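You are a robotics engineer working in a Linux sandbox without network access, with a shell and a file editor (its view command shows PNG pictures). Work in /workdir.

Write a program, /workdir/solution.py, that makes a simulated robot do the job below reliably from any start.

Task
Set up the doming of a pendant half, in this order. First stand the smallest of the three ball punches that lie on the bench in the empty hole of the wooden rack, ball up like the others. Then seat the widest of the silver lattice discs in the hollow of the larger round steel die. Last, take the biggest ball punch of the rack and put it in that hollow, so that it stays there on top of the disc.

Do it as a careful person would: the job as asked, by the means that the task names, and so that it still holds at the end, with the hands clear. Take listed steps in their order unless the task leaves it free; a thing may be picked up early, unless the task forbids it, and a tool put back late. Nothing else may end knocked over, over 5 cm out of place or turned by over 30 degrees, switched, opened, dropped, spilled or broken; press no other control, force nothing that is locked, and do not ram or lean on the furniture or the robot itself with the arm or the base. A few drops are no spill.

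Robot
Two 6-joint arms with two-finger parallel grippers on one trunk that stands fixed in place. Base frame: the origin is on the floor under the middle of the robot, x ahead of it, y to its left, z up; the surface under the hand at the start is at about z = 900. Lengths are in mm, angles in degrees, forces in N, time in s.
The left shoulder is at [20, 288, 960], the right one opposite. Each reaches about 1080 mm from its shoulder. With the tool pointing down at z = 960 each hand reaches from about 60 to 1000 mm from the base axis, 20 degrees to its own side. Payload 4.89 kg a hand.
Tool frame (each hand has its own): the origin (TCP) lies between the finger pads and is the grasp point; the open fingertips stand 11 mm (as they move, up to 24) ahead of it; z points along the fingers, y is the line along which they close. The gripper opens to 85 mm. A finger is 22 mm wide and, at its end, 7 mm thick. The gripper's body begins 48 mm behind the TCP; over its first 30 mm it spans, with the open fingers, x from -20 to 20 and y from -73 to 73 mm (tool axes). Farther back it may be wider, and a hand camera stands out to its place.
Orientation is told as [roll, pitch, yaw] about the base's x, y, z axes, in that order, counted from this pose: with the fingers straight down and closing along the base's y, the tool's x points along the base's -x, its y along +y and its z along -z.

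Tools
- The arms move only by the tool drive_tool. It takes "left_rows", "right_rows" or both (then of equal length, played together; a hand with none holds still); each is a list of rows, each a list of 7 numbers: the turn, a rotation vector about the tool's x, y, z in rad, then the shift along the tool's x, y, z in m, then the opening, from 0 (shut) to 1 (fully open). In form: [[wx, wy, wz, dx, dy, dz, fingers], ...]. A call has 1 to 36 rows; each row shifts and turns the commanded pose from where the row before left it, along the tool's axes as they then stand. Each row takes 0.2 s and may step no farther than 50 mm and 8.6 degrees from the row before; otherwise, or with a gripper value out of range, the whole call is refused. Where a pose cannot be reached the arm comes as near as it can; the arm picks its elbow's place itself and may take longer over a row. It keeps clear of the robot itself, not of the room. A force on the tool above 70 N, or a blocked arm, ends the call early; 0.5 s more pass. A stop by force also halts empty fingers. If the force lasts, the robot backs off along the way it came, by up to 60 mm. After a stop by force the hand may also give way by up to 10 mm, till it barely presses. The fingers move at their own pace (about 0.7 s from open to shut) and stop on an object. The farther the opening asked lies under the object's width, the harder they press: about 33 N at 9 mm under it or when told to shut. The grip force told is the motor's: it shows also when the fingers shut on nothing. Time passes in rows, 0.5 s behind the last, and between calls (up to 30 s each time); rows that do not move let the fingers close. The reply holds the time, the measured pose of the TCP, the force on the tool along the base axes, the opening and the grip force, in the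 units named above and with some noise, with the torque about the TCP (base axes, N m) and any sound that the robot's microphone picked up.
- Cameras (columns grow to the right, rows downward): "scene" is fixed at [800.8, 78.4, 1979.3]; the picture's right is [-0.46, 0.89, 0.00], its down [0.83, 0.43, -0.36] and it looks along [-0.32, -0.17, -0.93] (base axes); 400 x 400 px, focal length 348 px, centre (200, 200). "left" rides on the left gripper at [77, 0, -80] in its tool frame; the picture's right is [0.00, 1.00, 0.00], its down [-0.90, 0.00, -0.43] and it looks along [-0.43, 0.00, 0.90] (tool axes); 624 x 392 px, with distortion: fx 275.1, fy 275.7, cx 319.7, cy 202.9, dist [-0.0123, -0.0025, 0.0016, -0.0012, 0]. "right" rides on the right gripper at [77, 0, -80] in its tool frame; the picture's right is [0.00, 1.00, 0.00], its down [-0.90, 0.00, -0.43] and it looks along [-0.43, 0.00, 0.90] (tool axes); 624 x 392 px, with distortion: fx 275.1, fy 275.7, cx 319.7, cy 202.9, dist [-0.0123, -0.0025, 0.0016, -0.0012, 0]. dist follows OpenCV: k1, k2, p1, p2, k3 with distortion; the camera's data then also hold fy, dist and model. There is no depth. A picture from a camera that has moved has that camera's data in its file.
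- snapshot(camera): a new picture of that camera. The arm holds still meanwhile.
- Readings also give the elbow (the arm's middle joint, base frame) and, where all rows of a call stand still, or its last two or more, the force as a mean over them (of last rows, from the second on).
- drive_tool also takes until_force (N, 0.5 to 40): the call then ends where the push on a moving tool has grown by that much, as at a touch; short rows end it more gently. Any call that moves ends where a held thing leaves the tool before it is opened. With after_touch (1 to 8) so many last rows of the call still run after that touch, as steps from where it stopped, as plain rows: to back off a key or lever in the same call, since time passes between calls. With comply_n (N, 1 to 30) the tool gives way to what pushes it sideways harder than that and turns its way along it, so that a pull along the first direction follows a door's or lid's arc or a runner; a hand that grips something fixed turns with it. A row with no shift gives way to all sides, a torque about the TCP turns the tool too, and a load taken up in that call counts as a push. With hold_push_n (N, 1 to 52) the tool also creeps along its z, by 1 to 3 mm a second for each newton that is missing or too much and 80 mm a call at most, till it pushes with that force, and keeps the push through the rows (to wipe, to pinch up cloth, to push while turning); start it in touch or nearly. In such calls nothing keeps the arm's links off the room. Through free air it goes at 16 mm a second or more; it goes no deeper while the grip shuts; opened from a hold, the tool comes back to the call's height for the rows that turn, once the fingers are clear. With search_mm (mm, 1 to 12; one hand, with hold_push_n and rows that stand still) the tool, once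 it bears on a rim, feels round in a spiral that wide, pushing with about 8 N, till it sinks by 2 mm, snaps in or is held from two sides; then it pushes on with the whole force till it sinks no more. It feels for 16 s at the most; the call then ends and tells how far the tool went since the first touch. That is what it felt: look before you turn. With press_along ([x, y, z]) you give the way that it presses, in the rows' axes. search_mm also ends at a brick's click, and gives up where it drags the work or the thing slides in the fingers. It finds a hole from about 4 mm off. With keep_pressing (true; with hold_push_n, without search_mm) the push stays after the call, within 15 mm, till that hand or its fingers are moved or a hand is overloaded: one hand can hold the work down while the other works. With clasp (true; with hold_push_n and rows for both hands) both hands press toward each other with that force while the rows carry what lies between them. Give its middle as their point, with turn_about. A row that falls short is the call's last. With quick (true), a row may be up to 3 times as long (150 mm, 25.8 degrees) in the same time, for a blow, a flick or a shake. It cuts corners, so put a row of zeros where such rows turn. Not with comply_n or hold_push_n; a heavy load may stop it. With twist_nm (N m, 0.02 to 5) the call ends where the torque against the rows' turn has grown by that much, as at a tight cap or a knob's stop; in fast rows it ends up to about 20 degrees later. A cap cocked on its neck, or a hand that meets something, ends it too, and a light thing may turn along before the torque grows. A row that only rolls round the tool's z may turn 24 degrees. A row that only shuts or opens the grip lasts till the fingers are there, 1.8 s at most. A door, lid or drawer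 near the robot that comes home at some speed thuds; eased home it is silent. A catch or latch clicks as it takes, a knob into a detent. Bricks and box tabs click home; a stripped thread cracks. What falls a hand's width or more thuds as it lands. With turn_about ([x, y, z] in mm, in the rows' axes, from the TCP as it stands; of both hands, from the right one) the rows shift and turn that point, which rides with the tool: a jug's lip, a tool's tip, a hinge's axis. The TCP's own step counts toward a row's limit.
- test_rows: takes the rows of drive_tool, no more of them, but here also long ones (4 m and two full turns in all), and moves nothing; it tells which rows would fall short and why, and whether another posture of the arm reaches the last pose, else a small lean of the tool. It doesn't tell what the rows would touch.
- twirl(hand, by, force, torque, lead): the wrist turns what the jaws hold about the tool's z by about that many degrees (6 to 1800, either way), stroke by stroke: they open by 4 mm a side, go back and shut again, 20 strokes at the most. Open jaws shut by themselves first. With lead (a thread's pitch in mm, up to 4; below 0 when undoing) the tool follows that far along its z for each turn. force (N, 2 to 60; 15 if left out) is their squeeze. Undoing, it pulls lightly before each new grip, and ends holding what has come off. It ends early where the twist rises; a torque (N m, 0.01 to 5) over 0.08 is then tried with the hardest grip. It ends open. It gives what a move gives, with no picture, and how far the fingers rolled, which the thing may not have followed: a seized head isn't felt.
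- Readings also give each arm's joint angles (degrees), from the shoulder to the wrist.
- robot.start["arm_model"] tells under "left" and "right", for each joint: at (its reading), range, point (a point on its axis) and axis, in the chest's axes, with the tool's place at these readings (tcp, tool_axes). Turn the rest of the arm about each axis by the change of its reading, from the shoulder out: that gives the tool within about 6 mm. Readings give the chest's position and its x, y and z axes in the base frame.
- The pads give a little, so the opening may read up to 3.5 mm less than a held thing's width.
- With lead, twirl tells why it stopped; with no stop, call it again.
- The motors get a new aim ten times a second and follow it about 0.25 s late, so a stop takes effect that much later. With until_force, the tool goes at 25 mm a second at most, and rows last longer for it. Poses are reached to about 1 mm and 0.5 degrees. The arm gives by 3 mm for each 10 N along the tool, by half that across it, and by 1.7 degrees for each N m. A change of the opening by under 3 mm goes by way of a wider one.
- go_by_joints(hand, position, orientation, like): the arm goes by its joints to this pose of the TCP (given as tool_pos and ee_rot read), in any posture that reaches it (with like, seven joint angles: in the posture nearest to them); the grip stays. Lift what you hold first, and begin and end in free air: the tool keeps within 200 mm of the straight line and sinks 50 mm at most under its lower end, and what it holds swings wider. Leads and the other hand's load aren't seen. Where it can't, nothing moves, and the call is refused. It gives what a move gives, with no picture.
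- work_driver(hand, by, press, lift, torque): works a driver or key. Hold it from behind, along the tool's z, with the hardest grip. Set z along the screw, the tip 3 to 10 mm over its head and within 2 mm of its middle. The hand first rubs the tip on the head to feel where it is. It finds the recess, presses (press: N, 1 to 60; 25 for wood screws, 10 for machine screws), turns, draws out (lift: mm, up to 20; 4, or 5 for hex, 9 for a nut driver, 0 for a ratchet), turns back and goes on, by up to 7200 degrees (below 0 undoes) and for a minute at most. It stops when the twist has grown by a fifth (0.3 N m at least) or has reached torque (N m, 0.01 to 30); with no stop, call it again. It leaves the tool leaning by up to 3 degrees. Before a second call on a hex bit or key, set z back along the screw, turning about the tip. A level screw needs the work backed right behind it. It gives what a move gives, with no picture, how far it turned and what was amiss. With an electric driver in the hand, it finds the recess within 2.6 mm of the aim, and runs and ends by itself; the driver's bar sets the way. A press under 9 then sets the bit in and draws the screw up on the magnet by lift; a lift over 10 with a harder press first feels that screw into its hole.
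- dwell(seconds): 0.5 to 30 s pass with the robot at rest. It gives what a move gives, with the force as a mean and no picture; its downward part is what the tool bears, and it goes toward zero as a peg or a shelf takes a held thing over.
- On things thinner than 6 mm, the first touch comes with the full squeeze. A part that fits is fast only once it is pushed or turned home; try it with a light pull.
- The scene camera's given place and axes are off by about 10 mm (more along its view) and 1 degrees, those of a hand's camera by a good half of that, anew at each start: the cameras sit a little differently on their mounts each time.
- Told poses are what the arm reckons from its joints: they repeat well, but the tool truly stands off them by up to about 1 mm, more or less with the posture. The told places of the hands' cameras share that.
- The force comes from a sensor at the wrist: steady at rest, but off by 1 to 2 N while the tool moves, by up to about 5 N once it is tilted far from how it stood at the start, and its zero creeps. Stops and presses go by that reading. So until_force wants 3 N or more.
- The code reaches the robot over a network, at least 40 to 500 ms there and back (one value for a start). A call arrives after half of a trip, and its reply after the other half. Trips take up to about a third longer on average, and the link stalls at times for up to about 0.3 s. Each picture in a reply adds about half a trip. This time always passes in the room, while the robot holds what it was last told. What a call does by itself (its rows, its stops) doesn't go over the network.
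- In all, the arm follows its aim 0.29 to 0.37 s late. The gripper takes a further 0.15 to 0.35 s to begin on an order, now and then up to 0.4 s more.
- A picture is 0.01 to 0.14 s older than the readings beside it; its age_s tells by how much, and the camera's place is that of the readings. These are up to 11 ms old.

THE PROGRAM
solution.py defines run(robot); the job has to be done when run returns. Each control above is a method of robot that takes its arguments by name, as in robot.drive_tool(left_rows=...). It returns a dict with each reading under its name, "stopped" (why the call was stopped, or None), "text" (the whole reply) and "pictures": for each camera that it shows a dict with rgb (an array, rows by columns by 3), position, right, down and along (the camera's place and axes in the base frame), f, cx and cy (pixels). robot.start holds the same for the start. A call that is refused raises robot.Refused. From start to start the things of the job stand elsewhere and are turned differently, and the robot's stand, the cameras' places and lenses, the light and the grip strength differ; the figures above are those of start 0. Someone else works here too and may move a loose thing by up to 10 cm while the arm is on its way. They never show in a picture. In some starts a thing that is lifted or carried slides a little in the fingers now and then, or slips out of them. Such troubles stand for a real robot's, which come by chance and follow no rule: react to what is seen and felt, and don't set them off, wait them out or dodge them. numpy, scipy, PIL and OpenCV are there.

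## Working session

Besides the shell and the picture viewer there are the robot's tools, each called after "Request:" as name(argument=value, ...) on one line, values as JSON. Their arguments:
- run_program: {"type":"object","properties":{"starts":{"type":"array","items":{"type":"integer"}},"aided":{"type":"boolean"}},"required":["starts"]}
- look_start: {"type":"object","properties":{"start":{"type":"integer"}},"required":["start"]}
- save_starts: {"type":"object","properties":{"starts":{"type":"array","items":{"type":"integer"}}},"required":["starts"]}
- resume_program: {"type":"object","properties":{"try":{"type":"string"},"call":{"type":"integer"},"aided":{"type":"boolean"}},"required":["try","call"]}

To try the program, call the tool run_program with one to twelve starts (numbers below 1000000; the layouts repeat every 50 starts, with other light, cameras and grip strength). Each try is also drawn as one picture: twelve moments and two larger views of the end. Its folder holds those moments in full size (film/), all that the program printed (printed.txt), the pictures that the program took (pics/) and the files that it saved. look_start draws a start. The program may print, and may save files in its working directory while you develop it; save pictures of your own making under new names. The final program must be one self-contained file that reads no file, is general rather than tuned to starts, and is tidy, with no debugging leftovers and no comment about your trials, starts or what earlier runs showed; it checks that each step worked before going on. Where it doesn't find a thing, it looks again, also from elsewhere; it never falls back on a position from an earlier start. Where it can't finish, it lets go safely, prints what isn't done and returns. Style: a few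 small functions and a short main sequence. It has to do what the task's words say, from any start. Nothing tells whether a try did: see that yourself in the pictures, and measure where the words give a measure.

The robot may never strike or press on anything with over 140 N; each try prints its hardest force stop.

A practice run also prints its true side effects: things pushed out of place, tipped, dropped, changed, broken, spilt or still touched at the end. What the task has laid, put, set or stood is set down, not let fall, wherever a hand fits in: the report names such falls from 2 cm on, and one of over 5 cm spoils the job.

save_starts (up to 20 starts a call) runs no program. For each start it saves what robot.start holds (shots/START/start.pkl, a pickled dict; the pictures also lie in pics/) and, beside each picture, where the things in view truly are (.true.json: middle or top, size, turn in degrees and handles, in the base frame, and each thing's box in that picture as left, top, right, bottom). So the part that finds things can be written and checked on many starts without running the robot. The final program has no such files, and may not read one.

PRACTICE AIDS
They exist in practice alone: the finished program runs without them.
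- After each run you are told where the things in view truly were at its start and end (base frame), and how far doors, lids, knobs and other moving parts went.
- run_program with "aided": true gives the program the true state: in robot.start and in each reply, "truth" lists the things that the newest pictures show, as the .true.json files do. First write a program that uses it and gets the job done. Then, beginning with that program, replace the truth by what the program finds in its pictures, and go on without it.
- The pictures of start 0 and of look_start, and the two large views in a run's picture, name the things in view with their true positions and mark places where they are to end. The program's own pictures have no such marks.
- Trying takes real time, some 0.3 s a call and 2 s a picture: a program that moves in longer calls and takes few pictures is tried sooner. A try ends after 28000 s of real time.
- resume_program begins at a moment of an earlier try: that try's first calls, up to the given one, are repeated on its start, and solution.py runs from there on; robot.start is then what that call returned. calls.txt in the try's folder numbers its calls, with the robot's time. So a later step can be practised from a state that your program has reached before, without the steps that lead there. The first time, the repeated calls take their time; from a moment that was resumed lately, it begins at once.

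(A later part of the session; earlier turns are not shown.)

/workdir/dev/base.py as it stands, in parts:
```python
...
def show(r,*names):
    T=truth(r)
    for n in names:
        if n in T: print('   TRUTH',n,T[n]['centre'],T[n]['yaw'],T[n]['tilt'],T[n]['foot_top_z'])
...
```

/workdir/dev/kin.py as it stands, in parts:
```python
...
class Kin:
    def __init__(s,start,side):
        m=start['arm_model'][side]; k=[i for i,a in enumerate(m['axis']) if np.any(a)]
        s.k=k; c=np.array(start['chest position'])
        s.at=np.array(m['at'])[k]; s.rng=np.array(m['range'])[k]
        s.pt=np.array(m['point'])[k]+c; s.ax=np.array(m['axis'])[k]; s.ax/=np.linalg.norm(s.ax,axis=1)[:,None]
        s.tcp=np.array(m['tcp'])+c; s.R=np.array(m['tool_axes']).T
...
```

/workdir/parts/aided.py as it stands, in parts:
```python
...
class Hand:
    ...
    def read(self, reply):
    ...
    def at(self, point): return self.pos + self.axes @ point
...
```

View /workdir/pics/a.png

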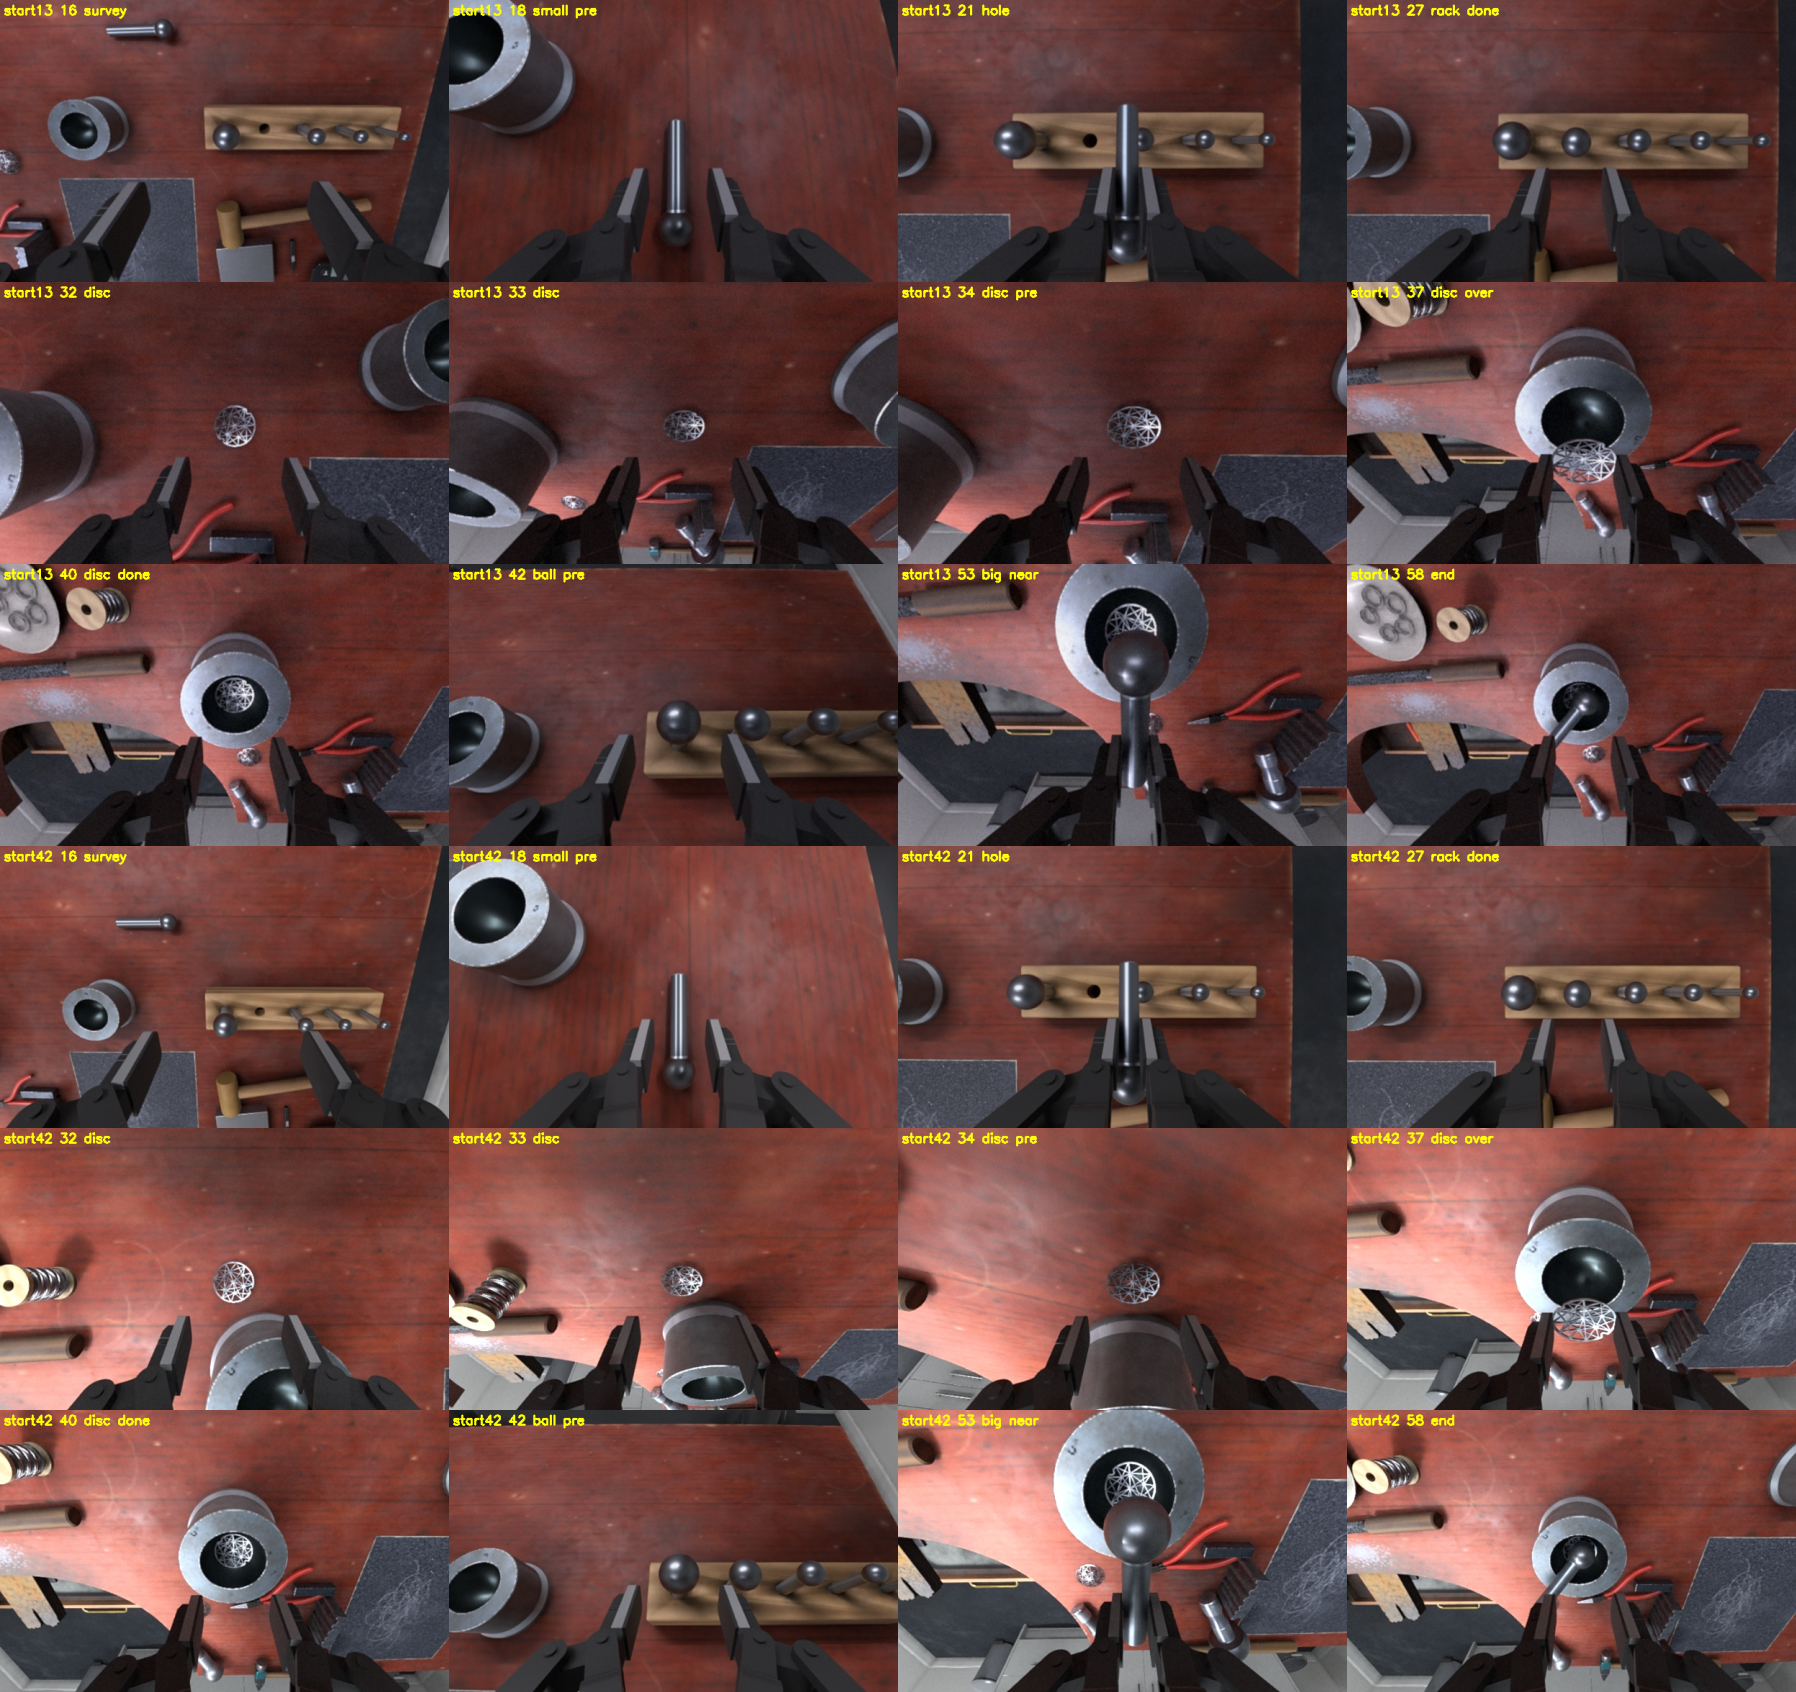

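```bash
cd /workdir; cat > parts/a_geometry.py <<'E'
"""Sets up the doming of a pendant half, working from the two hand cameras.

Lengths are in mm and angles in degrees. A hand's orientation is a yaw and a tilt: with a
positive tilt the fingers point toward the yaw's heading and the camera hangs below them.
"""
from collections import namedtuple
from functools import partial

import cv2
import numpy as np
from scipy.ndimage import map_coordinates
from scipy.optimize import least_squares, minimize
from scipy.spatial.transform import Rotation

UP = np.array([0.0, 0.0, 1.0])
TCP = np.zeros(3)
CAMERA = np.array([77.0, 0.0, -80.0])
GAZE = np.array([-0.156, 0.0, 0.988])  # a line of sight that passes clear of the fingers
STRAIGHT_DOWN = -9  # the tilt that makes this line vertical
FINGER_ROW = 230  # picture row where the fingers begin

SMALL_BALL, SMALL_SHAFT = 12.5, 7.2  # radii
BIG_BALL, BIG_SHAFT = 16.0, 7.8
SHAFT_LENGTH = 78.0  # from the ball's centre to the tail
RACK_LENGTH, RACK_WIDTH, RACK_HEIGHT = 270.0, 60.0, 40.0
HOLE_RADIUS, HOLE_DEPTH, HOLE_PITCH = 8.0, 32.0, 52.0
DISC_RADIUS, DISC_HEIGHT = 20.5, 4.3
DIE_RADIUS, DIE_HEIGHT = 55.5, 74.0
HOLLOW_RADIUS, SEAT_DEPTH = 33.0, 23.0  # a seated disc's rim lies this far under the die's top


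class Trouble(Exception):
    """A step went wrong and has to be begun again."""


# ---------------------------------------------------------------- geometry

def unit(vector):
    return vector / np.linalg.norm(vector)


def heading(yaw):
    return np.array([np.cos(np.radians(yaw)), np.sin(np.radians(yaw)), 0.0])


def bearing(vector):
    return np.degrees(np.arctan2(vector[1], vector[0]))


def apart(a, b):
    """Level distance between two points."""
    return np.hypot(a[0] - b[0], a[1] - b[1])


def tool_axes(yaw, tilt, roll=0.0):
    turn = Rotation.from_euler("xyz", [roll, -tilt, yaw], degrees=True)
    return turn.as_matrix() @ np.diag([-1.0, 1.0, -1.0])


def fingertips(opening):
    """Middle of the fingers' ends in the tool frame; they advance as they shut."""
    return (np.sqrt(57.15**2 - (opening / 2 - 5.5) ** 2) - 32.5) * UP


def level_grid(centre, half, pitch):
    steps = np.arange(-half, half + pitch / 2, pitch)
    return centre + np.dstack([*np.meshgrid(steps, steps, indexing="ij"), np.zeros((len(steps),) * 2)])


def lying_tail(ball, yaw, ball_radius, shaft_radius):
    """Tail of a punch that lies on the bench with its shaft toward yaw."""
    drop = ball_radius - shaft_radius
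    return ball + np.sqrt(SHAFT_LENGTH**2 - drop**2) * heading(yaw) - drop * UP


# An outline is a pair of arrays: points on a thing's edge as seen from eye, and outward normals.

def circle_outline(radius, centre, yaw=0, eye=None, axis=UP):
    angles = np.linspace(0, 2 * np.pi, 48, endpoint=False)
    normals = np.c_[np.cos(angles), np.sin(angles)] @ np.linalg.svd(axis[None])[2][1:]
    return centre + radius * normals, normals


def ball_outline(radius, centre, yaw, eye):
    seen = radius / np.sqrt(1 - radius**2 / np.sum((eye - centre) ** 2))
    return circle_outline(seen, centre, axis=eye - centre)


def punch_outline(ball_radius, shaft_radius, ball, tail, eye):
    along, sight = unit(tail - ball), unit(tail - eye)
    side = unit(np.cross(along, sight))
    back = -unit(np.cross(side, ball - eye))
    back *= -np.sign(back @ along)
    lip = np.cross(along, side)
    lip *= -np.sign((lip @ sight) * (along @ sight))
    arc, end = np.radians(np.linspace(-130, 130, 32)), np.radians(np.linspace(-50, 50, 10))
    round_ball = np.outer(np.cos(arc), back) + np.outer(np.sin(arc), side)
    round_tail = np.outer(np.cos(end), lip) + np.outer(np.sin(end), side)
    shaft = np.linspace(ball + 1.3 * ball_radius * along, tail - 3 * along, 18)
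    seen = ball_radius / np.sqrt(1 - ball_radius**2 / np.sum((eye - ball) ** 2))
    points = [ball + seen * round_ball, shaft + shaft_radius * side, shaft - shaft_radius * side,
              tail + shaft_radius * round_tail]
    return np.vstack(points), np.vstack([round_ball, [side] * 18, [-side] * 18, [along] * 10])


def lying_outline(ball_radius, shaft_radius, ball, yaw, eye):
    return punch_outline(ball_radius, shaft_radius, ball, lying_tail(ball, yaw, ball_radius, shaft_radius), eye)


def rack_outline(centre, yaw, eye):
    along, across = heading(yaw), heading(yaw + 90)
    points, normals = [], []
    for out, reach, run, length in ((across, RACK_WIDTH, along, RACK_LENGTH), (along, RACK_LENGTH, across, RACK_WIDTH)):
        line = np.outer(np.arange(5, length, 5) - length / 2, run)
        for normal in (out, -out):
            points.append(centre + line + normal * reach / 2)
            normals.append([normal] * len(line))
    return np.vstack(points), np.vstack(normals)


# layer: the picture layer that rises by at least `contrast` across the outline, going outward.
Shape = namedtuple("Shape", "name outline height layer contrast yaws")
SMALL_PUNCH = Shape("small punch", partial(lying_outline, SMALL_BALL, SMALL_SHAFT), SMALL_BALL, "warm", 0.15,
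                    range(0, 360, 8))
BIG_PUNCH = Shape("big punch", partial(lying_outline, BIG_BALL, BIG_SHAFT), BIG_BALL, "warm", 0.15, range(0, 360, 8))
RACK = Shape("rack", rack_outline, RACK_HEIGHT, "untan", 0.1, range(0, 180, 3))
HOLE = Shape("empty hole", partial(circle_outline, HOLE_RADIUS), RACK_HEIGHT, "light", 0.3, [0])
RACK_BALL = Shape("big ball", partial(ball_outline, BIG_BALL), RACK_HEIGHT - HOLE_DEPTH + SHAFT_LENGTH, "warm", 0.15, [0])
DISC = Shape("lattice disc", partial(circle_outline, DISC_RADIUS), DISC_HEIGHT, "warm", 0.08, [0])
HOLLOW = Shape("large die", partial(circle_outline, HOLLOW_RADIUS), DIE_HEIGHT, "light", 0.5, [0])
SEATED_DISC = Shape("seated disc", partial(circle_outline, DISC_RADIUS), DIE_HEIGHT - SEAT_DEPTH, "dark", 0.2, [0])

Sighting = namedtuple("Sighting", "place yaw quality")

E
cat > parts/b_vision.py <<'E'

# ---------------------------------------------------------------- vision

class Camera:
    """A hand camera at the moment of a picture, corrected by how it sits on its mount."""

    def __init__(self, picture, mount):
        axes = Rotation.from_matrix(np.c_[picture["right"], picture["down"], picture["along"]])
        self.eye = np.asarray(picture["position"], float) + axes.apply(mount[3:6])
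        self.axes = (axes * Rotation.from_rotvec(np.radians(mount[:3]))).as_matrix()
        self.focus = np.array([picture["f"], picture.get("fy", picture["f"])])
        self.centre = np.array([picture["cx"], picture["cy"]]) - 0.5
        self.lens = picture.get("dist", np.zeros(5))

    def distort(self, flat):
        k1, k2, p1, p2, k3 = self.lens
        x, y = flat[..., 0], flat[..., 1]
        r = np.minimum(x * x + y * y, 4)
        gain = 1 + r * (k1 + r * (k2 + r * k3))
        return np.stack([x * gain + 2 * p1 * x * y + p2 * (r + 2 * x * x),
                         y * gain + 2 * p2 * x * y + p1 * (r + 2 * y * y)], -1)

    def pixels(self, points):
        seen = (points - self.eye) @ self.axes
        return self.distort(seen[..., :2] / np.maximum(seen[..., 2:], 1)) * self.focus + self.centre

    def on_level(self, pixels, z):
        """The points at height z that these pixels show."""
        flat = seen = (pixels - self.centre) / self.focus
        for _ in range(3):
            flat = flat + seen - self.distort(flat)
        rays = np.concatenate([flat, np.ones_like(flat[..., :1])], -1) @ self.axes.T
        return self.eye + rays * (z - self.eye[2]) / rays[..., 2:]


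class View(Camera):
    """A picture as layers of log colour ratios, which shadows and exposure hardly change."""

    def __init__(self, picture, mount, bench):
        super().__init__(picture, mount)
        self.bench = bench
        rgb = cv2.GaussianBlur(picture["rgb"].astype(np.float32), (0, 0), 0.7) + 8
        red, green, blue = np.log(rgb).transpose(2, 0, 1)
        light, redness = np.log(rgb.sum(2)), red - green
        smooth = cv2.GaussianBlur(np.dstack([redness, green - blue]), (0, 0), 1.3)
        rows, columns = np.indices(light.shape)
        fingers = (rows > FINGER_ROW) & (abs(columns - self.centre[0]) < 150 + 1.2 * (rows - FINGER_ROW))
        free = np.pad(~fingers[1:-1, 1:-1], 1)
        bare = (smooth[..., 0] > 0.25) & (smooth[..., 1] < 0.8 * smooth[..., 0])
        self.layers = {"light": light, "dark": -light, "warm": red - blue, "untan": 0.3 * redness - green + blue,
                       "free": free.astype(np.float32), "bench": (bare & free).astype(np.float32)}

    def sample(self, layer, points):
        pixels = self.pixels(points)
        return map_coordinates(self.layers[layer], [pixels[..., 1], pixels[..., 0]], order=1, mode="nearest")

    def edges(self, layer, outline, gap):
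        """How much the layer rises across the outline at each of its points."""
        points, normals = outline
        inner, outer = self.sample(layer, np.array([points - gap * normals, points + gap * normals]))
        return outer - inner

    def fit(self, layer, outline, guess, gaps=(3.5, 1.2)):
        """The numbers near guess for which outline(numbers) lies best on the picture's edges."""
        for gap in gaps:
            simplex = guess + np.vstack([np.zeros(len(guess)), gap * np.eye(len(guess))])
            guess = minimize(lambda numbers: -self.edges(layer, outline(numbers), gap).mean(), guess, method="Nelder-Mead",
                             options={"initial_simplex": simplex, "xatol": 0.05, "fatol": 1}).x
        return guess

    def refine(self, shape, place, yaw=0.0):
        """Fit a shape near a known place; quality is 1 or more where it is there all round."""
        def outline(pose):
            return shape.outline(np.r_[pose[:2], self.bench + shape.height], pose[2] if len(pose) > 2 else yaw, self.eye)

        pose = self.fit(shape.layer, outline, np.r_[place[:2], [yaw] if len(shape.yaws) > 1 else []])
        gap = 1.5 * np.linalg.norm(self.eye - place) / self.focus[0]
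        quality = np.percentile(self.edges(shape.layer, outline(pose), gap), 20) / shape.contrast
        return Sighting(np.r_[pose[:2], self.bench + shape.height], pose[2] if len(pose) > 2 else yaw, quality)

    def search(self, shape, pitch=2.0):
        """All sightings of a shape in this picture, the clearest first."""
        z = self.bench + shape.height
        grid = level_grid(self.on_level(self.centre, z), 1.2 * (self.eye[2] - z), pitch)
        free = self.sample("free", grid) > 0.99
        image = self.sample(shape.layer, grid)
        scores = []
        for yaw in shape.yaws:
            points, normals = shape.outline(TCP, yaw, 1e4 * UP)
            half = int(abs(points).max() / pitch) + 4
            kernel = np.zeros((2 * half + 1,) * 2, np.float32)
            for gap in (-3, -1.5, 1.5, 3):
                cells = np.rint((points + gap * normals)[:, :2] / pitch).astype(int) + half
                np.add.at(kernel, tuple(cells.T), np.sign(gap) / 2 / len(points))
            scores.append(cv2.filter2D(image, -1, kernel) * free)
        best, which = np.max(scores, 0), np.argmax(scores, 0)
        peaks = np.argwhere((best == cv2.dilate(best, np.ones((21, 21)))) & (best > shape.contrast))
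        peaks = sorted(map(tuple, peaks), key=lambda cell: -best[cell])[:12]
        found = [self.refine(shape, grid[cell], shape.yaws[which[cell]]) for cell in peaks]
        return sorted((seen for seen in found if seen.quality >= 1), key=lambda seen: -seen.quality)


def wood_grain(view, grid):
    """The bench's grain as seen from above, and where it shows."""
    bare = cv2.erode((view.sample("bench", grid) > 0.99).astype(np.float32), np.ones((7, 7)))
    light = view.sample("light", grid) * bare
    fine, coarse = (cv2.GaussianBlur(light, (0, 0), blur) / (cv2.GaussianBlur(bare, (0, 0), blur) + 1e-3) for blur in (1, 4))
    return np.clip(fine - coarse, -0.08, 0.08) * bare, bare


def grain_matches(first, second, grid, reach, half=20):
    """Pairs of bench points at which two grain images show the same patch of wood."""
    pairs = []
    for i in range(half + reach, len(grid) - half - reach, half):
        for j in range(half + reach, len(grid) - half - reach, half):
            patch = np.s_[i - half:i + half + 1, j - half:j + half + 1]
            if min(first[1][patch].mean(), second[1][patch].mean()) < 0.9:
                continue
            around = second[0][i - half - reach:i + half + reach + 1, j - half - reach:j + half + reach + 1]
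            score = cv2.matchTemplate(around, first[0][patch], cv2.TM_CCOEFF_NORMED)
            a, b = np.unravel_index(score.argmax(), score.shape)
            if score[a, b] < 0.5 or min(a, b) < 1 or max(a, b) >= 2 * reach:
                continue
            q = score[a - 1:a + 2, b - 1:b + 2].astype(float)
            skew = (q[2, 2] + q[0, 0] - q[0, 2] - q[2, 0]) / 4
            bend = -np.array([[q[2, 1] + q[0, 1] - 2 * q[1, 1], skew], [skew, q[1, 2] + q[1, 0] - 2 * q[1, 1]]])
            if np.linalg.eigvalsh(bend)[0] > 0.004:
                shift = np.array([a, b]) - reach + np.linalg.solve(bend, [q[2, 1] - q[0, 1], q[1, 2] - q[1, 0]]) / 2
                pairs.append([grid[i, j], grid[i, j] + [*shift, 0]])
    return np.reshape(pairs, (-1, 2, 3))


def solve_mount(pictures, centre):
    """The camera's mount error and the bench's height that make the grain agree in all pictures."""
    prior = np.r_[np.zeros(6), centre[2]]

    def misfit(guess, matches):
        cameras = [Camera(picture, guess) for picture in pictures]
        gaps = [cameras[i].on_level(a, guess[6]) - cameras[j].on_level(b, guess[6]) for i, j, a, b in matches]
        return np.r_[np.vstack(gaps)[:, :2].ravel(), (guess - prior) * [0.3, 0.3, 0.3, 0.03, 0.03, 0.03, 0.01]]

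    guess = prior
    for reach in (16, 4, 3):
        views = [View(picture, guess, guess[6]) for picture in pictures]
        grid = level_grid(np.r_[centre[:2], guess[6]], 200, 1.0)
        grains = [wood_grain(view, grid) for view in views]
        matches = []
        for i, j in zip(*np.triu_indices(len(views), 1)):
            pairs = grain_matches(grains[i], grains[j], grid, reach)
            matches.append((i, j, views[i].pixels(pairs[:, 0]), views[j].pixels(pairs[:, 1])))
        for loss in ("soft_l1", "cauchy"):
            guess = least_squares(misfit, guess, loss=loss, f_scale=0.5, args=(matches,)).x
    agreeing = np.count_nonzero(abs(misfit(guess, matches)) < 0.5)
    return guess[:6], guess[6], agreeing

E
cat > dev/off.py <<'E'
import pickle,sys,glob,os,time,numpy as np,cv2
np.set_printoptions(suppress=True,linewidth=170,precision=1)
exec(open('/workdir/parts/a_geometry.py').read()+open('/workdir/parts/b_vision.py').read())
def load(run):
    L=pickle.load(open(run+'/log.pkl','rb')); f=run+'/mounts.pkl'
    if not os.path.exists(f):
        M={}
        for side,y in(('left',200),('right',-200)):
            P=[x['pic'] for x in L if x['side']==side and 'cal' in x['tag']][:8]
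            t=time.time(); M[side]=solve_mount(P,np.array([430.,y,900])); print(run,side,M[side][0].round(2),round(M[side][1],2),M[side][2],round(time.time()-t,1))
        pickle.dump(M,open(f,'wb'))
    M=pickle.load(open(f,'rb')); T={}
    for x in L:
        T={**T,**x['truth']}; x['T']=T
        x['v']=(lambda x=x:View(x['pic'],*M[x['side']][:2]))
    return L
def C(x,n): t=x['T'][n]; return np.array(t.get('centre',t.get('top')),float)
RUNS=sorted(glob.glob('/workdir/runs/009_*')+glob.glob('/workdir/runs/010_*'))
S,D,B,DIE='small ball punch','part-formed pendant half','medium ball punch','large doming die'
E
cat > t8.py <<'E'
exec(open('dev/off.py').read())
for r in RUNS: load(r)
E
python t8.py | cut -c15-
```

```text
009_start1 left [-0.3  0.2 -0.3  4.3  0.5 -4.3] 899.56 4165 7.2
009_start1 right [ 0.3 -0.3 -0.1 -2.6 -5.5  2.7] 900.12 4555 7.3
009_start2 left [-0.6 -0.   0.1  1.4  2.2 -2.5] 900.12 3600 7.4
009_start2 right [ 0.  -0.6  0.2 -2.5  4.   5.6] 900.18 4766 7.2
009_start3 left [ 0.5  0.9 -0.2 -4.4  2.   2.3] 899.9 4780 7.0
009_start3 right [ 0.  -0.1  0.4 -0.2 -3.9  1.6] 899.82 2237 7.3
009_start4 left [-0.1 -0.1 -0.  -0.5  3.8 -7.2] 900.17 4080 6.7
009_start4 right [-0.  -0.2  0.3 -3.2 -0.9  2.6] 899.72 4293 6.1
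010_start13 left [-0.5  0.2  0.  -0.2  3.1 10.2] 900.22 3854 6.6
010_start13 right [-0.9 -0.7 -0.2 -2.7 -1.4 -0.6] 899.44 3366 7.4
010_start15 left [ -0.3   0.1   0.    2.7  -1.1 -11.5] 899.92 4843 7.3
010_start15 right [ 0.  -0.4 -0.2  4.1 -5.4 -1.6] 900.13 4745 7.6
010_start25 left [ 0.3  0.2  0.1 -2.4  3.3  2.1] 900.22 3960 6.2
010_start25 right [-0.2 -0.3  0.7  8.2  2.   1.4] 899.69 4927 7.6
010_start34 left [-1.1  0.7 -0.1  1.1  3.8  5. ] 900.43 4124 7.3
010_start34 right [ 0.   0.3 -0.1  0.8 -0.9 -0.3] 899.13 4940 7.5
010_start35 left [-0.1 -0.2 -0.2 -2.5 -0.2  3.8] 900.11 4131 6.6
010_start35 right [ 1.  -0.   0.  -1.2  1.8  9.8] 899.85 4809 7.2
010_start38 left [ 0.2  0.3  0.1 -1.6  4.1 -2.8] 900.17 4872 7.7
010_start38 right [-0.   0.1 -0.3 -3.6 -5.7 -3.7] 899.96 4808 7.6
010_start42 left [-0.1  0.   0.1  0.  -0.2 -2.7] 899.9 4458 7.0
010_start42 right [ 0.1  0.4  0.3 -4.7 -6.2 -2.3] 899.47 4710 6.7
010_start44 left [-0.4  0.1  0.6 -2.5 -1.1 -2.4] 900.46 4116 6.2
010_start44 right [ 0.2  0.1 -0.3 -5.4  4.7  7.5] 899.76 4029 6.4
010_start5 left [-0.2 -0.4 -0.1  3.2  3.6 -2.8] 900.24 4182 6.5
010_start5 right [ 0.5  0.2 -0.3  0.8 -6.5 -1.4] 900.05 4598 6.8
010_start6 left [ 0.6  0.2  0.2  0.6 -6.1 -3.9] 900.44 3518 5.9
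010_start6 right [-0.3  0.1  0.3 -1.9 -4.9 -7. ] 899.59 3981 6.2
010_start7 left [ 0.1  0.2 -0.3 -2.2 -1.1  5.1] 899.57 4513 6.6
010_start7 right [ 0.7  0.6 -0.3 -4.5 -3.3 -3.9] 899.5 4868 6.8
010_start9 left [ 0.   0.2 -0.2  4.  -0.8  2.8] 899.55 3964 6.5
010_start9 right [-0.   0.3 -0.6 -0.6  2.2  2.9] 899.55 4783 7.0
```

```bash
cd /workdir; cat > t8.py <<'E'
exec(open('dev/off.py').read())
from collections import defaultdict
R=defaultdict(list)
def test(x,shape,true,key):
    v=x['v'](); true=np.r_[true[:2],900+shape.height]; px=v.pixels(true)
    vis=40<px[0]<584 and 30<px[1]<225
    t=time.time(); F=v.search(shape); t=time.time()-t
    good=[f for f in F if apart(f.place,true)<8]; bad=[f for f in F if apart(f.place,true)>=8]
    g=good[0] if good else v.refine(shape,true,-90 if shape is not BIG_PUNCH else 0)
    if vis: R[key].append([*(g.place-true)[:2],(g.yaw+45)%90-45,g.quality,bool(good),max([b.quality for b in bad],default=0),t])
    if vis and not good: print('MISS',r[-10:],key,round(g.quality,2))
    for b in bad:
        near=min(((apart(b.place,t['centre']),n) for n,t in x['T'].items() if 'centre' in t))
        FP[key,near[1] if near[0]<60 else 'none'].append(b.quality)
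FP=defaultdict(list)
for r in RUNS:
    L=load(r); T0=L[17]['T']
    for x in L:
        t=x['tag']
        if x['side']=='left' and t in('survey','small','small pre'): test(x,SMALL_PUNCH,C(x,S)+[0,32.4,0],'small/'+t)
        if x['side']=='left' and t in('survey','rack done'): test(x,RACK,C(x,'punch rack'),'rack/'+t)
        if t=='hole': test(x,HOLE,C(x,'second rack hole'),'hole')
        if t in('ball','ball pre'): test(x,RACK_BALL,C(x,B),'ball/'+t)
        if x['side']=='right' and t in('survey','disc','disc pre') and C(x,D)[2]<905: test(x,DISC,C(x,D),'disc/'+t)
        if x['side']=='right' and t in('survey','die','disc over','disc done','big near','end'): test(x,HOLLOW,C(x,DIE),'die/'+t)
        if t=='disc done' and C(x,D)[2]>905: test(x,SEATED_DISC,C(x,D),'seated')
        if t in('big','big pre'): test(x,BIG_PUNCH,C(x,B)-[31,0,0],'big/'+t)
np.set_printoptions(precision=2)
for k,a in R.items():
    a=np.array(a); g=a[a[:,4]>0] if a[:,4].any() else a
    print(k,len(a),'found',int(a[:,4].sum()),'mean',g[:,:3].mean(0),'max',abs(g[:,:3]).max(0),'q min/med',a[:,3].min().round(2),np.median(a[:,3]).round(2),'false',a[:,5].max().round(2),'t',a[:,6].mean().round(1))
for k,a in sorted(FP.items()): print(k,len(a),round(max(a),2))
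E
time python t8.py
```

```text
MISS 009_start1 small/survey 0.79
MISS 009_start1 rack/survey 0.14
MISS 009_start1 seated 0.49
MISS 009_start1 ball/ball 0.25
MISS 009_start1 ball/ball pre 0.09
MISS 009_start1 big/big 0.92
MISS 009_start1 big/big pre 0.98
MISS 009_start1 die/big near 0.04
MISS 009_start2 die/die 0.82
MISS 009_start2 die/disc over 0.43
MISS 009_start2 die/disc done -0.01
MISS 009_start2 ball/ball 0.26
MISS 009_start2 ball/ball pre 0.05
MISS 009_start2 big/big pre 0.35
MISS 009_start2 die/big near -0.0
MISS 009_start2 die/end 0.1
MISS 009_start3 disc/survey 0.8
MISS 009_start3 die/die -0.09
MISS 009_start3 die/disc over 0.2
MISS 009_start3 die/disc done -0.02
MISS 009_start3 ball/ball 0.35
MISS 009_start3 big/big 1.17
MISS 009_start3 big/big pre 0.93
MISS 009_start3 die/big near 0.03
MISS 009_start3 die/end -0.14
MISS 009_start4 rack/rack done 0.41
MISS 009_start4 die/die -0.19
MISS 009_start4 die/disc over -0.05
MISS 009_start4 die/disc done 0.36
MISS 009_start4 ball/ball 0.31
MISS 009_start4 ball/ball pre 0.13
MISS 009_start4 big/big 0.5
MISS 009_start4 big/big pre 0.48
MISS 009_start4 die/big near 0.01
MISS 009_start4 die/end -0.04
MISS 10_start13 rack/survey -0.01
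MISS 10_start13 die/survey 0.16
MISS 10_start13 die/die -0.1
MISS 10_start13 die/disc over -0.28
MISS 10_start13 die/disc done -0.07
MISS 10_start13 ball/ball 0.25
MISS 10_start13 ball/ball pre 0.09
MISS 10_start13 big/big 0.81
MISS 10_start13 big/big pre 0.18
MISS 10_start13 die/big near -0.09
MISS 10_start13 die/end -0.07
MISS 10_start15 ball/ball 0.3
MISS 10_start15 big/big 1.0
MISS 10_start15 big/big pre 0.79
MISS 10_start15 die/big near 0.03
MISS 10_start25 rack/survey 0.35
MISS 10_start25 rack/rack done 0.95
MISS 10_start25 ball/ball 0.33
MISS 10_start25 ball/ball pre 0.07
MISS 10_start25 big/big 0.34
MISS 10_start25 big/big pre 0.29
MISS 10_start25 die/big near 0.02
MISS 10_start25 die/end 0.44
MISS 10_start34 small/survey 0.87
MISS 10_start34 rack/survey -0.15
MISS 10_start34 die/die -0.07
MISS 10_start34 die/disc over -0.1
MISS 10_start34 die/disc done -0.21
MISS 10_start34 ball/ball 0.19
MISS 10_start34 ball/ball pre -0.03
MISS 10_start34 big/big 0.34
MISS 10_start34 big/big pre 0.42
MISS 10_start34 die/big near 0.02
MISS 10_start34 die/end -0.32
MISS 10_start35 rack/rack done 0.66
MISS 10_start35 die/die 0.22
MISS 10_start35 die/disc over -0.11
MISS 10_start35 die/disc done -0.08
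MISS 10_start35 ball/ball 0.3
MISS 10_start35 big/big pre 0.96
MISS 10_start35 die/big near -0.0
MISS 10_start35 die/end -0.02
MISS 10_start38 rack/rack done 0.42
MISS 10_start38 die/die 0.07
MISS 10_start38 die/disc over 0.24
MISS 10_start38 die/disc done 0.0
MISS 10_start38 ball/ball 0.33
MISS 10_start38 ball/ball pre 0.1
MISS 10_start38 die/big near -0.03
MISS 10_start38 die/end -0.11
MISS 10_start42 die/survey 0.65
MISS 10_start42 die/die 0.0
MISS 10_start42 die/disc over -0.37
MISS 10_start42 die/disc done -0.08
MISS 10_start42 ball/ball 0.25
MISS 10_start42 big/big 0.63
MISS 10_start42 big/big pre 0.53
MISS 10_start42 die/big near -0.05
MISS 10_start42 die/end -0.08
MISS 10_start44 rack/rack done 0.66
MISS 10_start44 die/survey 0.35
MISS 10_start44 die/die 0.12
MISS 10_start44 die/disc over 0.18
MISS 10_start44 die/disc done -0.09
MISS 10_start44 ball/ball 0.32
MISS 10_start44 ball/ball pre 0.18
MISS 10_start44 die/big near -0.0
MISS 10_start44 die/end -0.18
MISS 010_start5 rack/survey 0.08
MISS 010_start5 die/die -0.23
MISS 010_start5 die/disc over -0.03
MISS 010_start5 die/disc done -0.53
MISS 010_start5 ball/ball 0.19
MISS 010_start5 ball/ball pre 0.01
MISS 010_start5 big/big 0.44
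MISS 010_start5 big/big pre 0.44
MISS 010_start5 die/big near -0.15
MISS 010_start5 die/end -0.35
MISS 010_start6 die/survey 0.66
MISS 010_start6 die/die -0.18
MISS 010_start6 die/disc over -0.01
MISS 010_start6 die/disc done 0.13
MISS 010_start6 ball/ball 0.22
MISS 010_start6 big/big 0.96
MISS 010_start6 big/big pre 0.63
MISS 010_start6 die/big near 0.04
MISS 010_start6 die/end -0.23
MISS 010_start7 die/die 0.01
MISS 010_start7 die/disc over 0.02
MISS 010_start7 die/disc done -0.01
MISS 010_start7 ball/ball 0.32
MISS 010_start7 big/big 0.98
MISS 010_start7 big/big pre 0.54
MISS 010_start7 die/big near -0.05
MISS 010_start7 die/end -0.03
MISS 010_start9 rack/survey 0.17
MISS 010_start9 rack/rack done 0.86
MISS 010_start9 die/die 0.34
MISS 010_start9 die/disc over 0.68
MISS 010_start9 die/disc done 0.76
MISS 010_start9 ball/ball 0.18
MISS 010_start9 big/big pre 0.51
MISS 010_start9 die/big near -0.1
MISS 010_start9 die/end 0.06
small/survey 16 found 14 mean [-0.59 -0.96  0.42] max [2.37 3.59 1.52] q min/med 0.79 1.44 false 0.0 t 1.0
rack/survey 6 found 0 mean [-1.25 -0.46 -0.09] max [4.31 2.39 0.28] q min/med -0.15 0.11 false 0.0 t 0.5
small/small 16 found 16 mean [-0.02  0.28 -0.1 ] max [1.52 1.21 0.37] q min/med 1.56 1.74 false 0.0 t 0.3
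hole 16 found 16 mean [-0.11 -0.09  0.  ] max [1.17 1.24 0.  ] q min/med 1.21 2.56 false 0.0 t 0.1
rack/rack done 16 found 10 mean [ 0.06 -0.51 -0.01] max [1.16 2.59 0.21] q min/med 0.41 1.23 false 1.06 t 0.4
disc/survey 22 found 21 mean [-0.14  0.68  0.  ] max [1.18 1.76 0.  ] q min/med 0.8 3.58 false 4.58 t 0.1
die/die 16 found 3 mean [0.18 0.41 0.  ] max [0.91 1.06 0.  ] q min/med -0.23 0.04 false 0.0 t 0.0
disc/disc 36 found 36 mean [-0.1  0.6  0. ] max [1.41 1.68 0.  ] q min/med 1.36 2.71 false 0.0 t 0.1
disc/disc pre 18 found 18 mean [0.01 0.22 0.  ] max [1.1  1.26 0.  ] q min/med 1.61 2.89 false 2.31 t 0.0
die/disc over 16 found 3 mean [0.34 0.15 0.  ] max [0.98 1.03 0.  ] q min/med -0.37 0.1 false 0.0 t 0.0
die/disc done 16 found 3 mean [0.11 0.38 0.  ] max [0.68 0.98 0.  ] q min/med -0.53 -0.01 false 0.0 t 0.0
seated 8 found 7 mean [-0.21  0.37  0.  ] max [1.06 1.34 0.  ] q min/med 0.49 2.74 false 0.0 t 0.1
ball/ball 16 found 0 mean [1.55 1.7  0.  ] max [2.73 3.14 0.  ] q min/med 0.18 0.28 false 0.0 t 0.1
ball/ball pre 9 found 0 mean [-2.94  0.54  0.  ] max [3.58 1.78 0.  ] q min/med -0.03 0.09 false 0.0 t 0.1
big/big 16 found 5 mean [ 0.7  -0.54  0.71] max [1.51 2.76 2.45] q min/med 0.34 0.97 false 0.0 t 0.3
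big/big pre 16 found 2 mean [ 1.5  -0.6   0.68] max [1.98 1.95 1.58] q min/med 0.18 0.54 false 0.0 t 0.2
die/big near 16 found 0 mean [0.78 0.13 0.  ] max [1.78 1.24 0.  ] q min/med -0.15 -0.0 false 0.0 t 0.0
die/end 16 found 2 mean [ 0.7  -0.03  0.  ] max [1.03 0.81 0.  ] q min/med -0.35 -0.05 false 0.0 t 0.0
die/survey 4 found 0 mean [0.68 0.17 0.  ] max [1.11 1.56 0.  ] q min/med 0.16 0.5 false 0.0 t 0.0
('disc/disc pre', 'finished pendant half') 1 2.31
('disc/survey', 'binding wire spool') 13 3.18
('disc/survey', 'finished pendant half') 16 2.51
('disc/survey', 'none') 11 4.58
('rack/rack done', 'slim ball punch') 1 1.06
real	1m21.170s
user	1m17.691s
sys	0m1.750s
```

```bash
cd /workdir; cat >> dev/off.py <<'E'
def crop(x,v,P,outline=None,half=60,layers=('warm','light'),k=2.5):
    c=v.pixels(P); out=[]
    A=np.array([[k,0,k*(half-c[0])],[0,k,k*(half-c[1])]]); sz=(int(2*half*k),)*2
    ims=[x['pic']['rgb'][...,::-1].copy()]
    for l in layers:
        lo,hi={'warm':(-.3,1),'light':(3.5,6.7),'untan':(-.5,.2),'dark':(-6.7,-3.5)}.get(l,(0,1))
        ims.append(cv2.applyColorMap(np.clip((v.layers[l]-lo)/(hi-lo)*255,0,255).astype(np.uint8),cv2.COLORMAP_TURBO))
    for im in ims:
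        o=cv2.warpAffine(im,A,sz,flags=cv2.INTER_CUBIC)
        if outline is not None:
            for p in v.pixels(outline[0]): cv2.circle(o,tuple(np.rint(A@[*p,1]).astype(int)),1,(0,255,0) if im is ims[0] else (255,255,255),-1)
        out.append(o)
    return np.hstack(out)
def tile(ims,cols,f='pics/a.png'):
    while len(ims)%cols: ims.append(ims[0]*0)
    cv2.imwrite(f,np.vstack([np.hstack(ims[i:i+cols]) for i in range(0,len(ims),cols)]))
E
cat > t9.py <<'E'
exec(open('dev/off.py').read())
ims=[]
for r in('runs/009_start4','runs/010_start34'):
    L=load(r)
    for tag,shape,n,off,yaw in(('die',HOLLOW,DIE,0,0),('ball',RACK_BALL,B,0,0),('big',BIG_PUNCH,B,-31,0)):
        x=[x for x in L if x['tag']==tag][0]; v=x['v'](); P=np.r_[C(x,n)[:2]+[off,0],900+shape.height]
        ims.append(crop(x,v,P-[off,0,0],shape.outline(P,yaw,v.eye),half=70,k=2.2))
tile(ims,2)
E
python t9.py
```

```text
(no output)
```

View /workdir/pics/a.png

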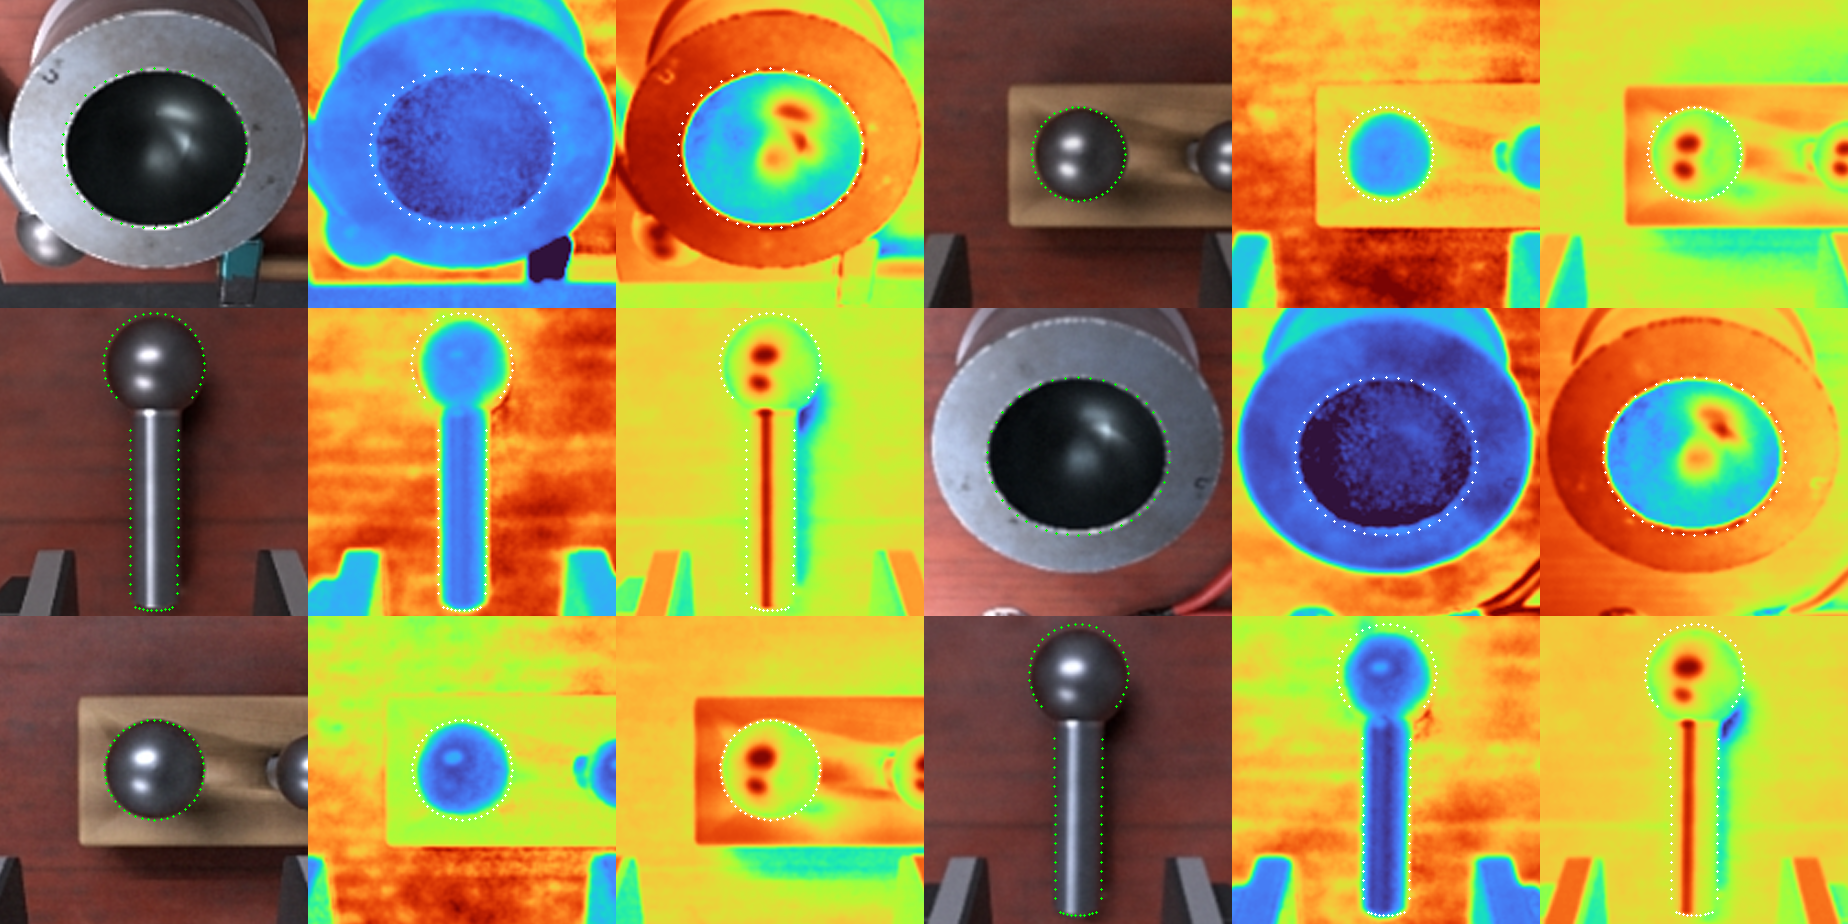

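```bash
cd /workdir; cat > t9.py <<'E'
exec(open('dev/off.py').read())
from collections import defaultdict
R=defaultdict(list)
for r in RUNS:
    for x in load(r):
        t=x['tag']
        def circ(key,layer,n,h,r0,f=circle_outline):
            v=x['v'](); P=C(x,n); z=v.bench+h
            p=v.fit(layer,lambda p:f(p[2],np.r_[p[:2],z],0,v.eye),np.r_[P[:2],r0],gaps=(2,1)); R[key].append([*(p[:2]-P[:2]),p[2]])
        if t=='die': circ(t,'light',DIE,74,32)
        if t=='hole': circ(t,'light','second rack hole',40,8)
        if t in('ball','ball pre'): circ(t,'warm',B,86,14,ball_outline)
        if t=='rack done' and C(x,S)[2]>940: circ('small in rack','warm',S,86,11,ball_outline); circ('20 in rack','warm','smaller ball punch',86,9,ball_outline)
        if t in('disc','disc pre'): circ(t,'warm',D,4.3,20.5)
        if t=='disc done' and C(x,D)[2]>905: circ('seat','dark',D,51,20.5)
        if t in('small','small pre','big','big pre'):
            v=x['v'](); sm=t[0]=='s'; P=C(x,S)+[0,32.4,0] if sm else C(x,B)-[31,0,0]; rb,rs=(12.5,7.2) if sm else (16,7.8)
            def o(p):
                b=np.r_[p[:2],v.bench+rb]; return punch_outline(p[3],p[4],b,lying_tail(b,p[2],rb,rs),v.eye)
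            p=v.fit('warm',o,np.r_[P[:2],-90 if sm else 0,rb*.9,rs*.9],gaps=(2,1.5,1)); R[t].append([*(p[:2]-P[:2]),*p[2:]])
np.set_printoptions(precision=2)
for k,a in R.items(): print(k,np.mean(a,0),np.std(a,0))
E
python t9.py
```

```text
small [  0.33   0.54 -90.28  11.38   6.48] [0.58 0.65 0.18 0.15 0.09]
small pre [  0.22   0.85 -90.23  11.49   6.47] [0.57 0.72 0.13 0.16 0.08]
hole [-0.02  0.43  6.99] [0.49 0.65 0.12]
small in rack [ 0.2   0.22 11.12] [0.49 0.79 0.07]
20 in rack [0.03 1.05 8.7 ] [0.48 0.74 0.07]
die [-0.44 -0.03 31.68] [0.46 0.59 0.24]
disc [ 0.17  0.48 21.4 ] [0.51 0.5  0.16]
disc pre [ 0.15  0.3  21.22] [0.54 0.58 0.18]
seat [ 0.2   0.42 21.17] [0.43 0.7  0.19]
ball [ 0.08  0.26 14.31] [0.55 0.73 0.08]
ball pre [-0.98  0.32 14.4 ] [0.53 0.72 0.11]
big [-0.05  0.23 -0.15 14.1   7.56] [0.57 0.54 0.43 0.2  0.13]
big pre [ 0.5   0.24 -0.11 14.32  7.66] [0.58 0.59 0.44 0.21 0.13]
```

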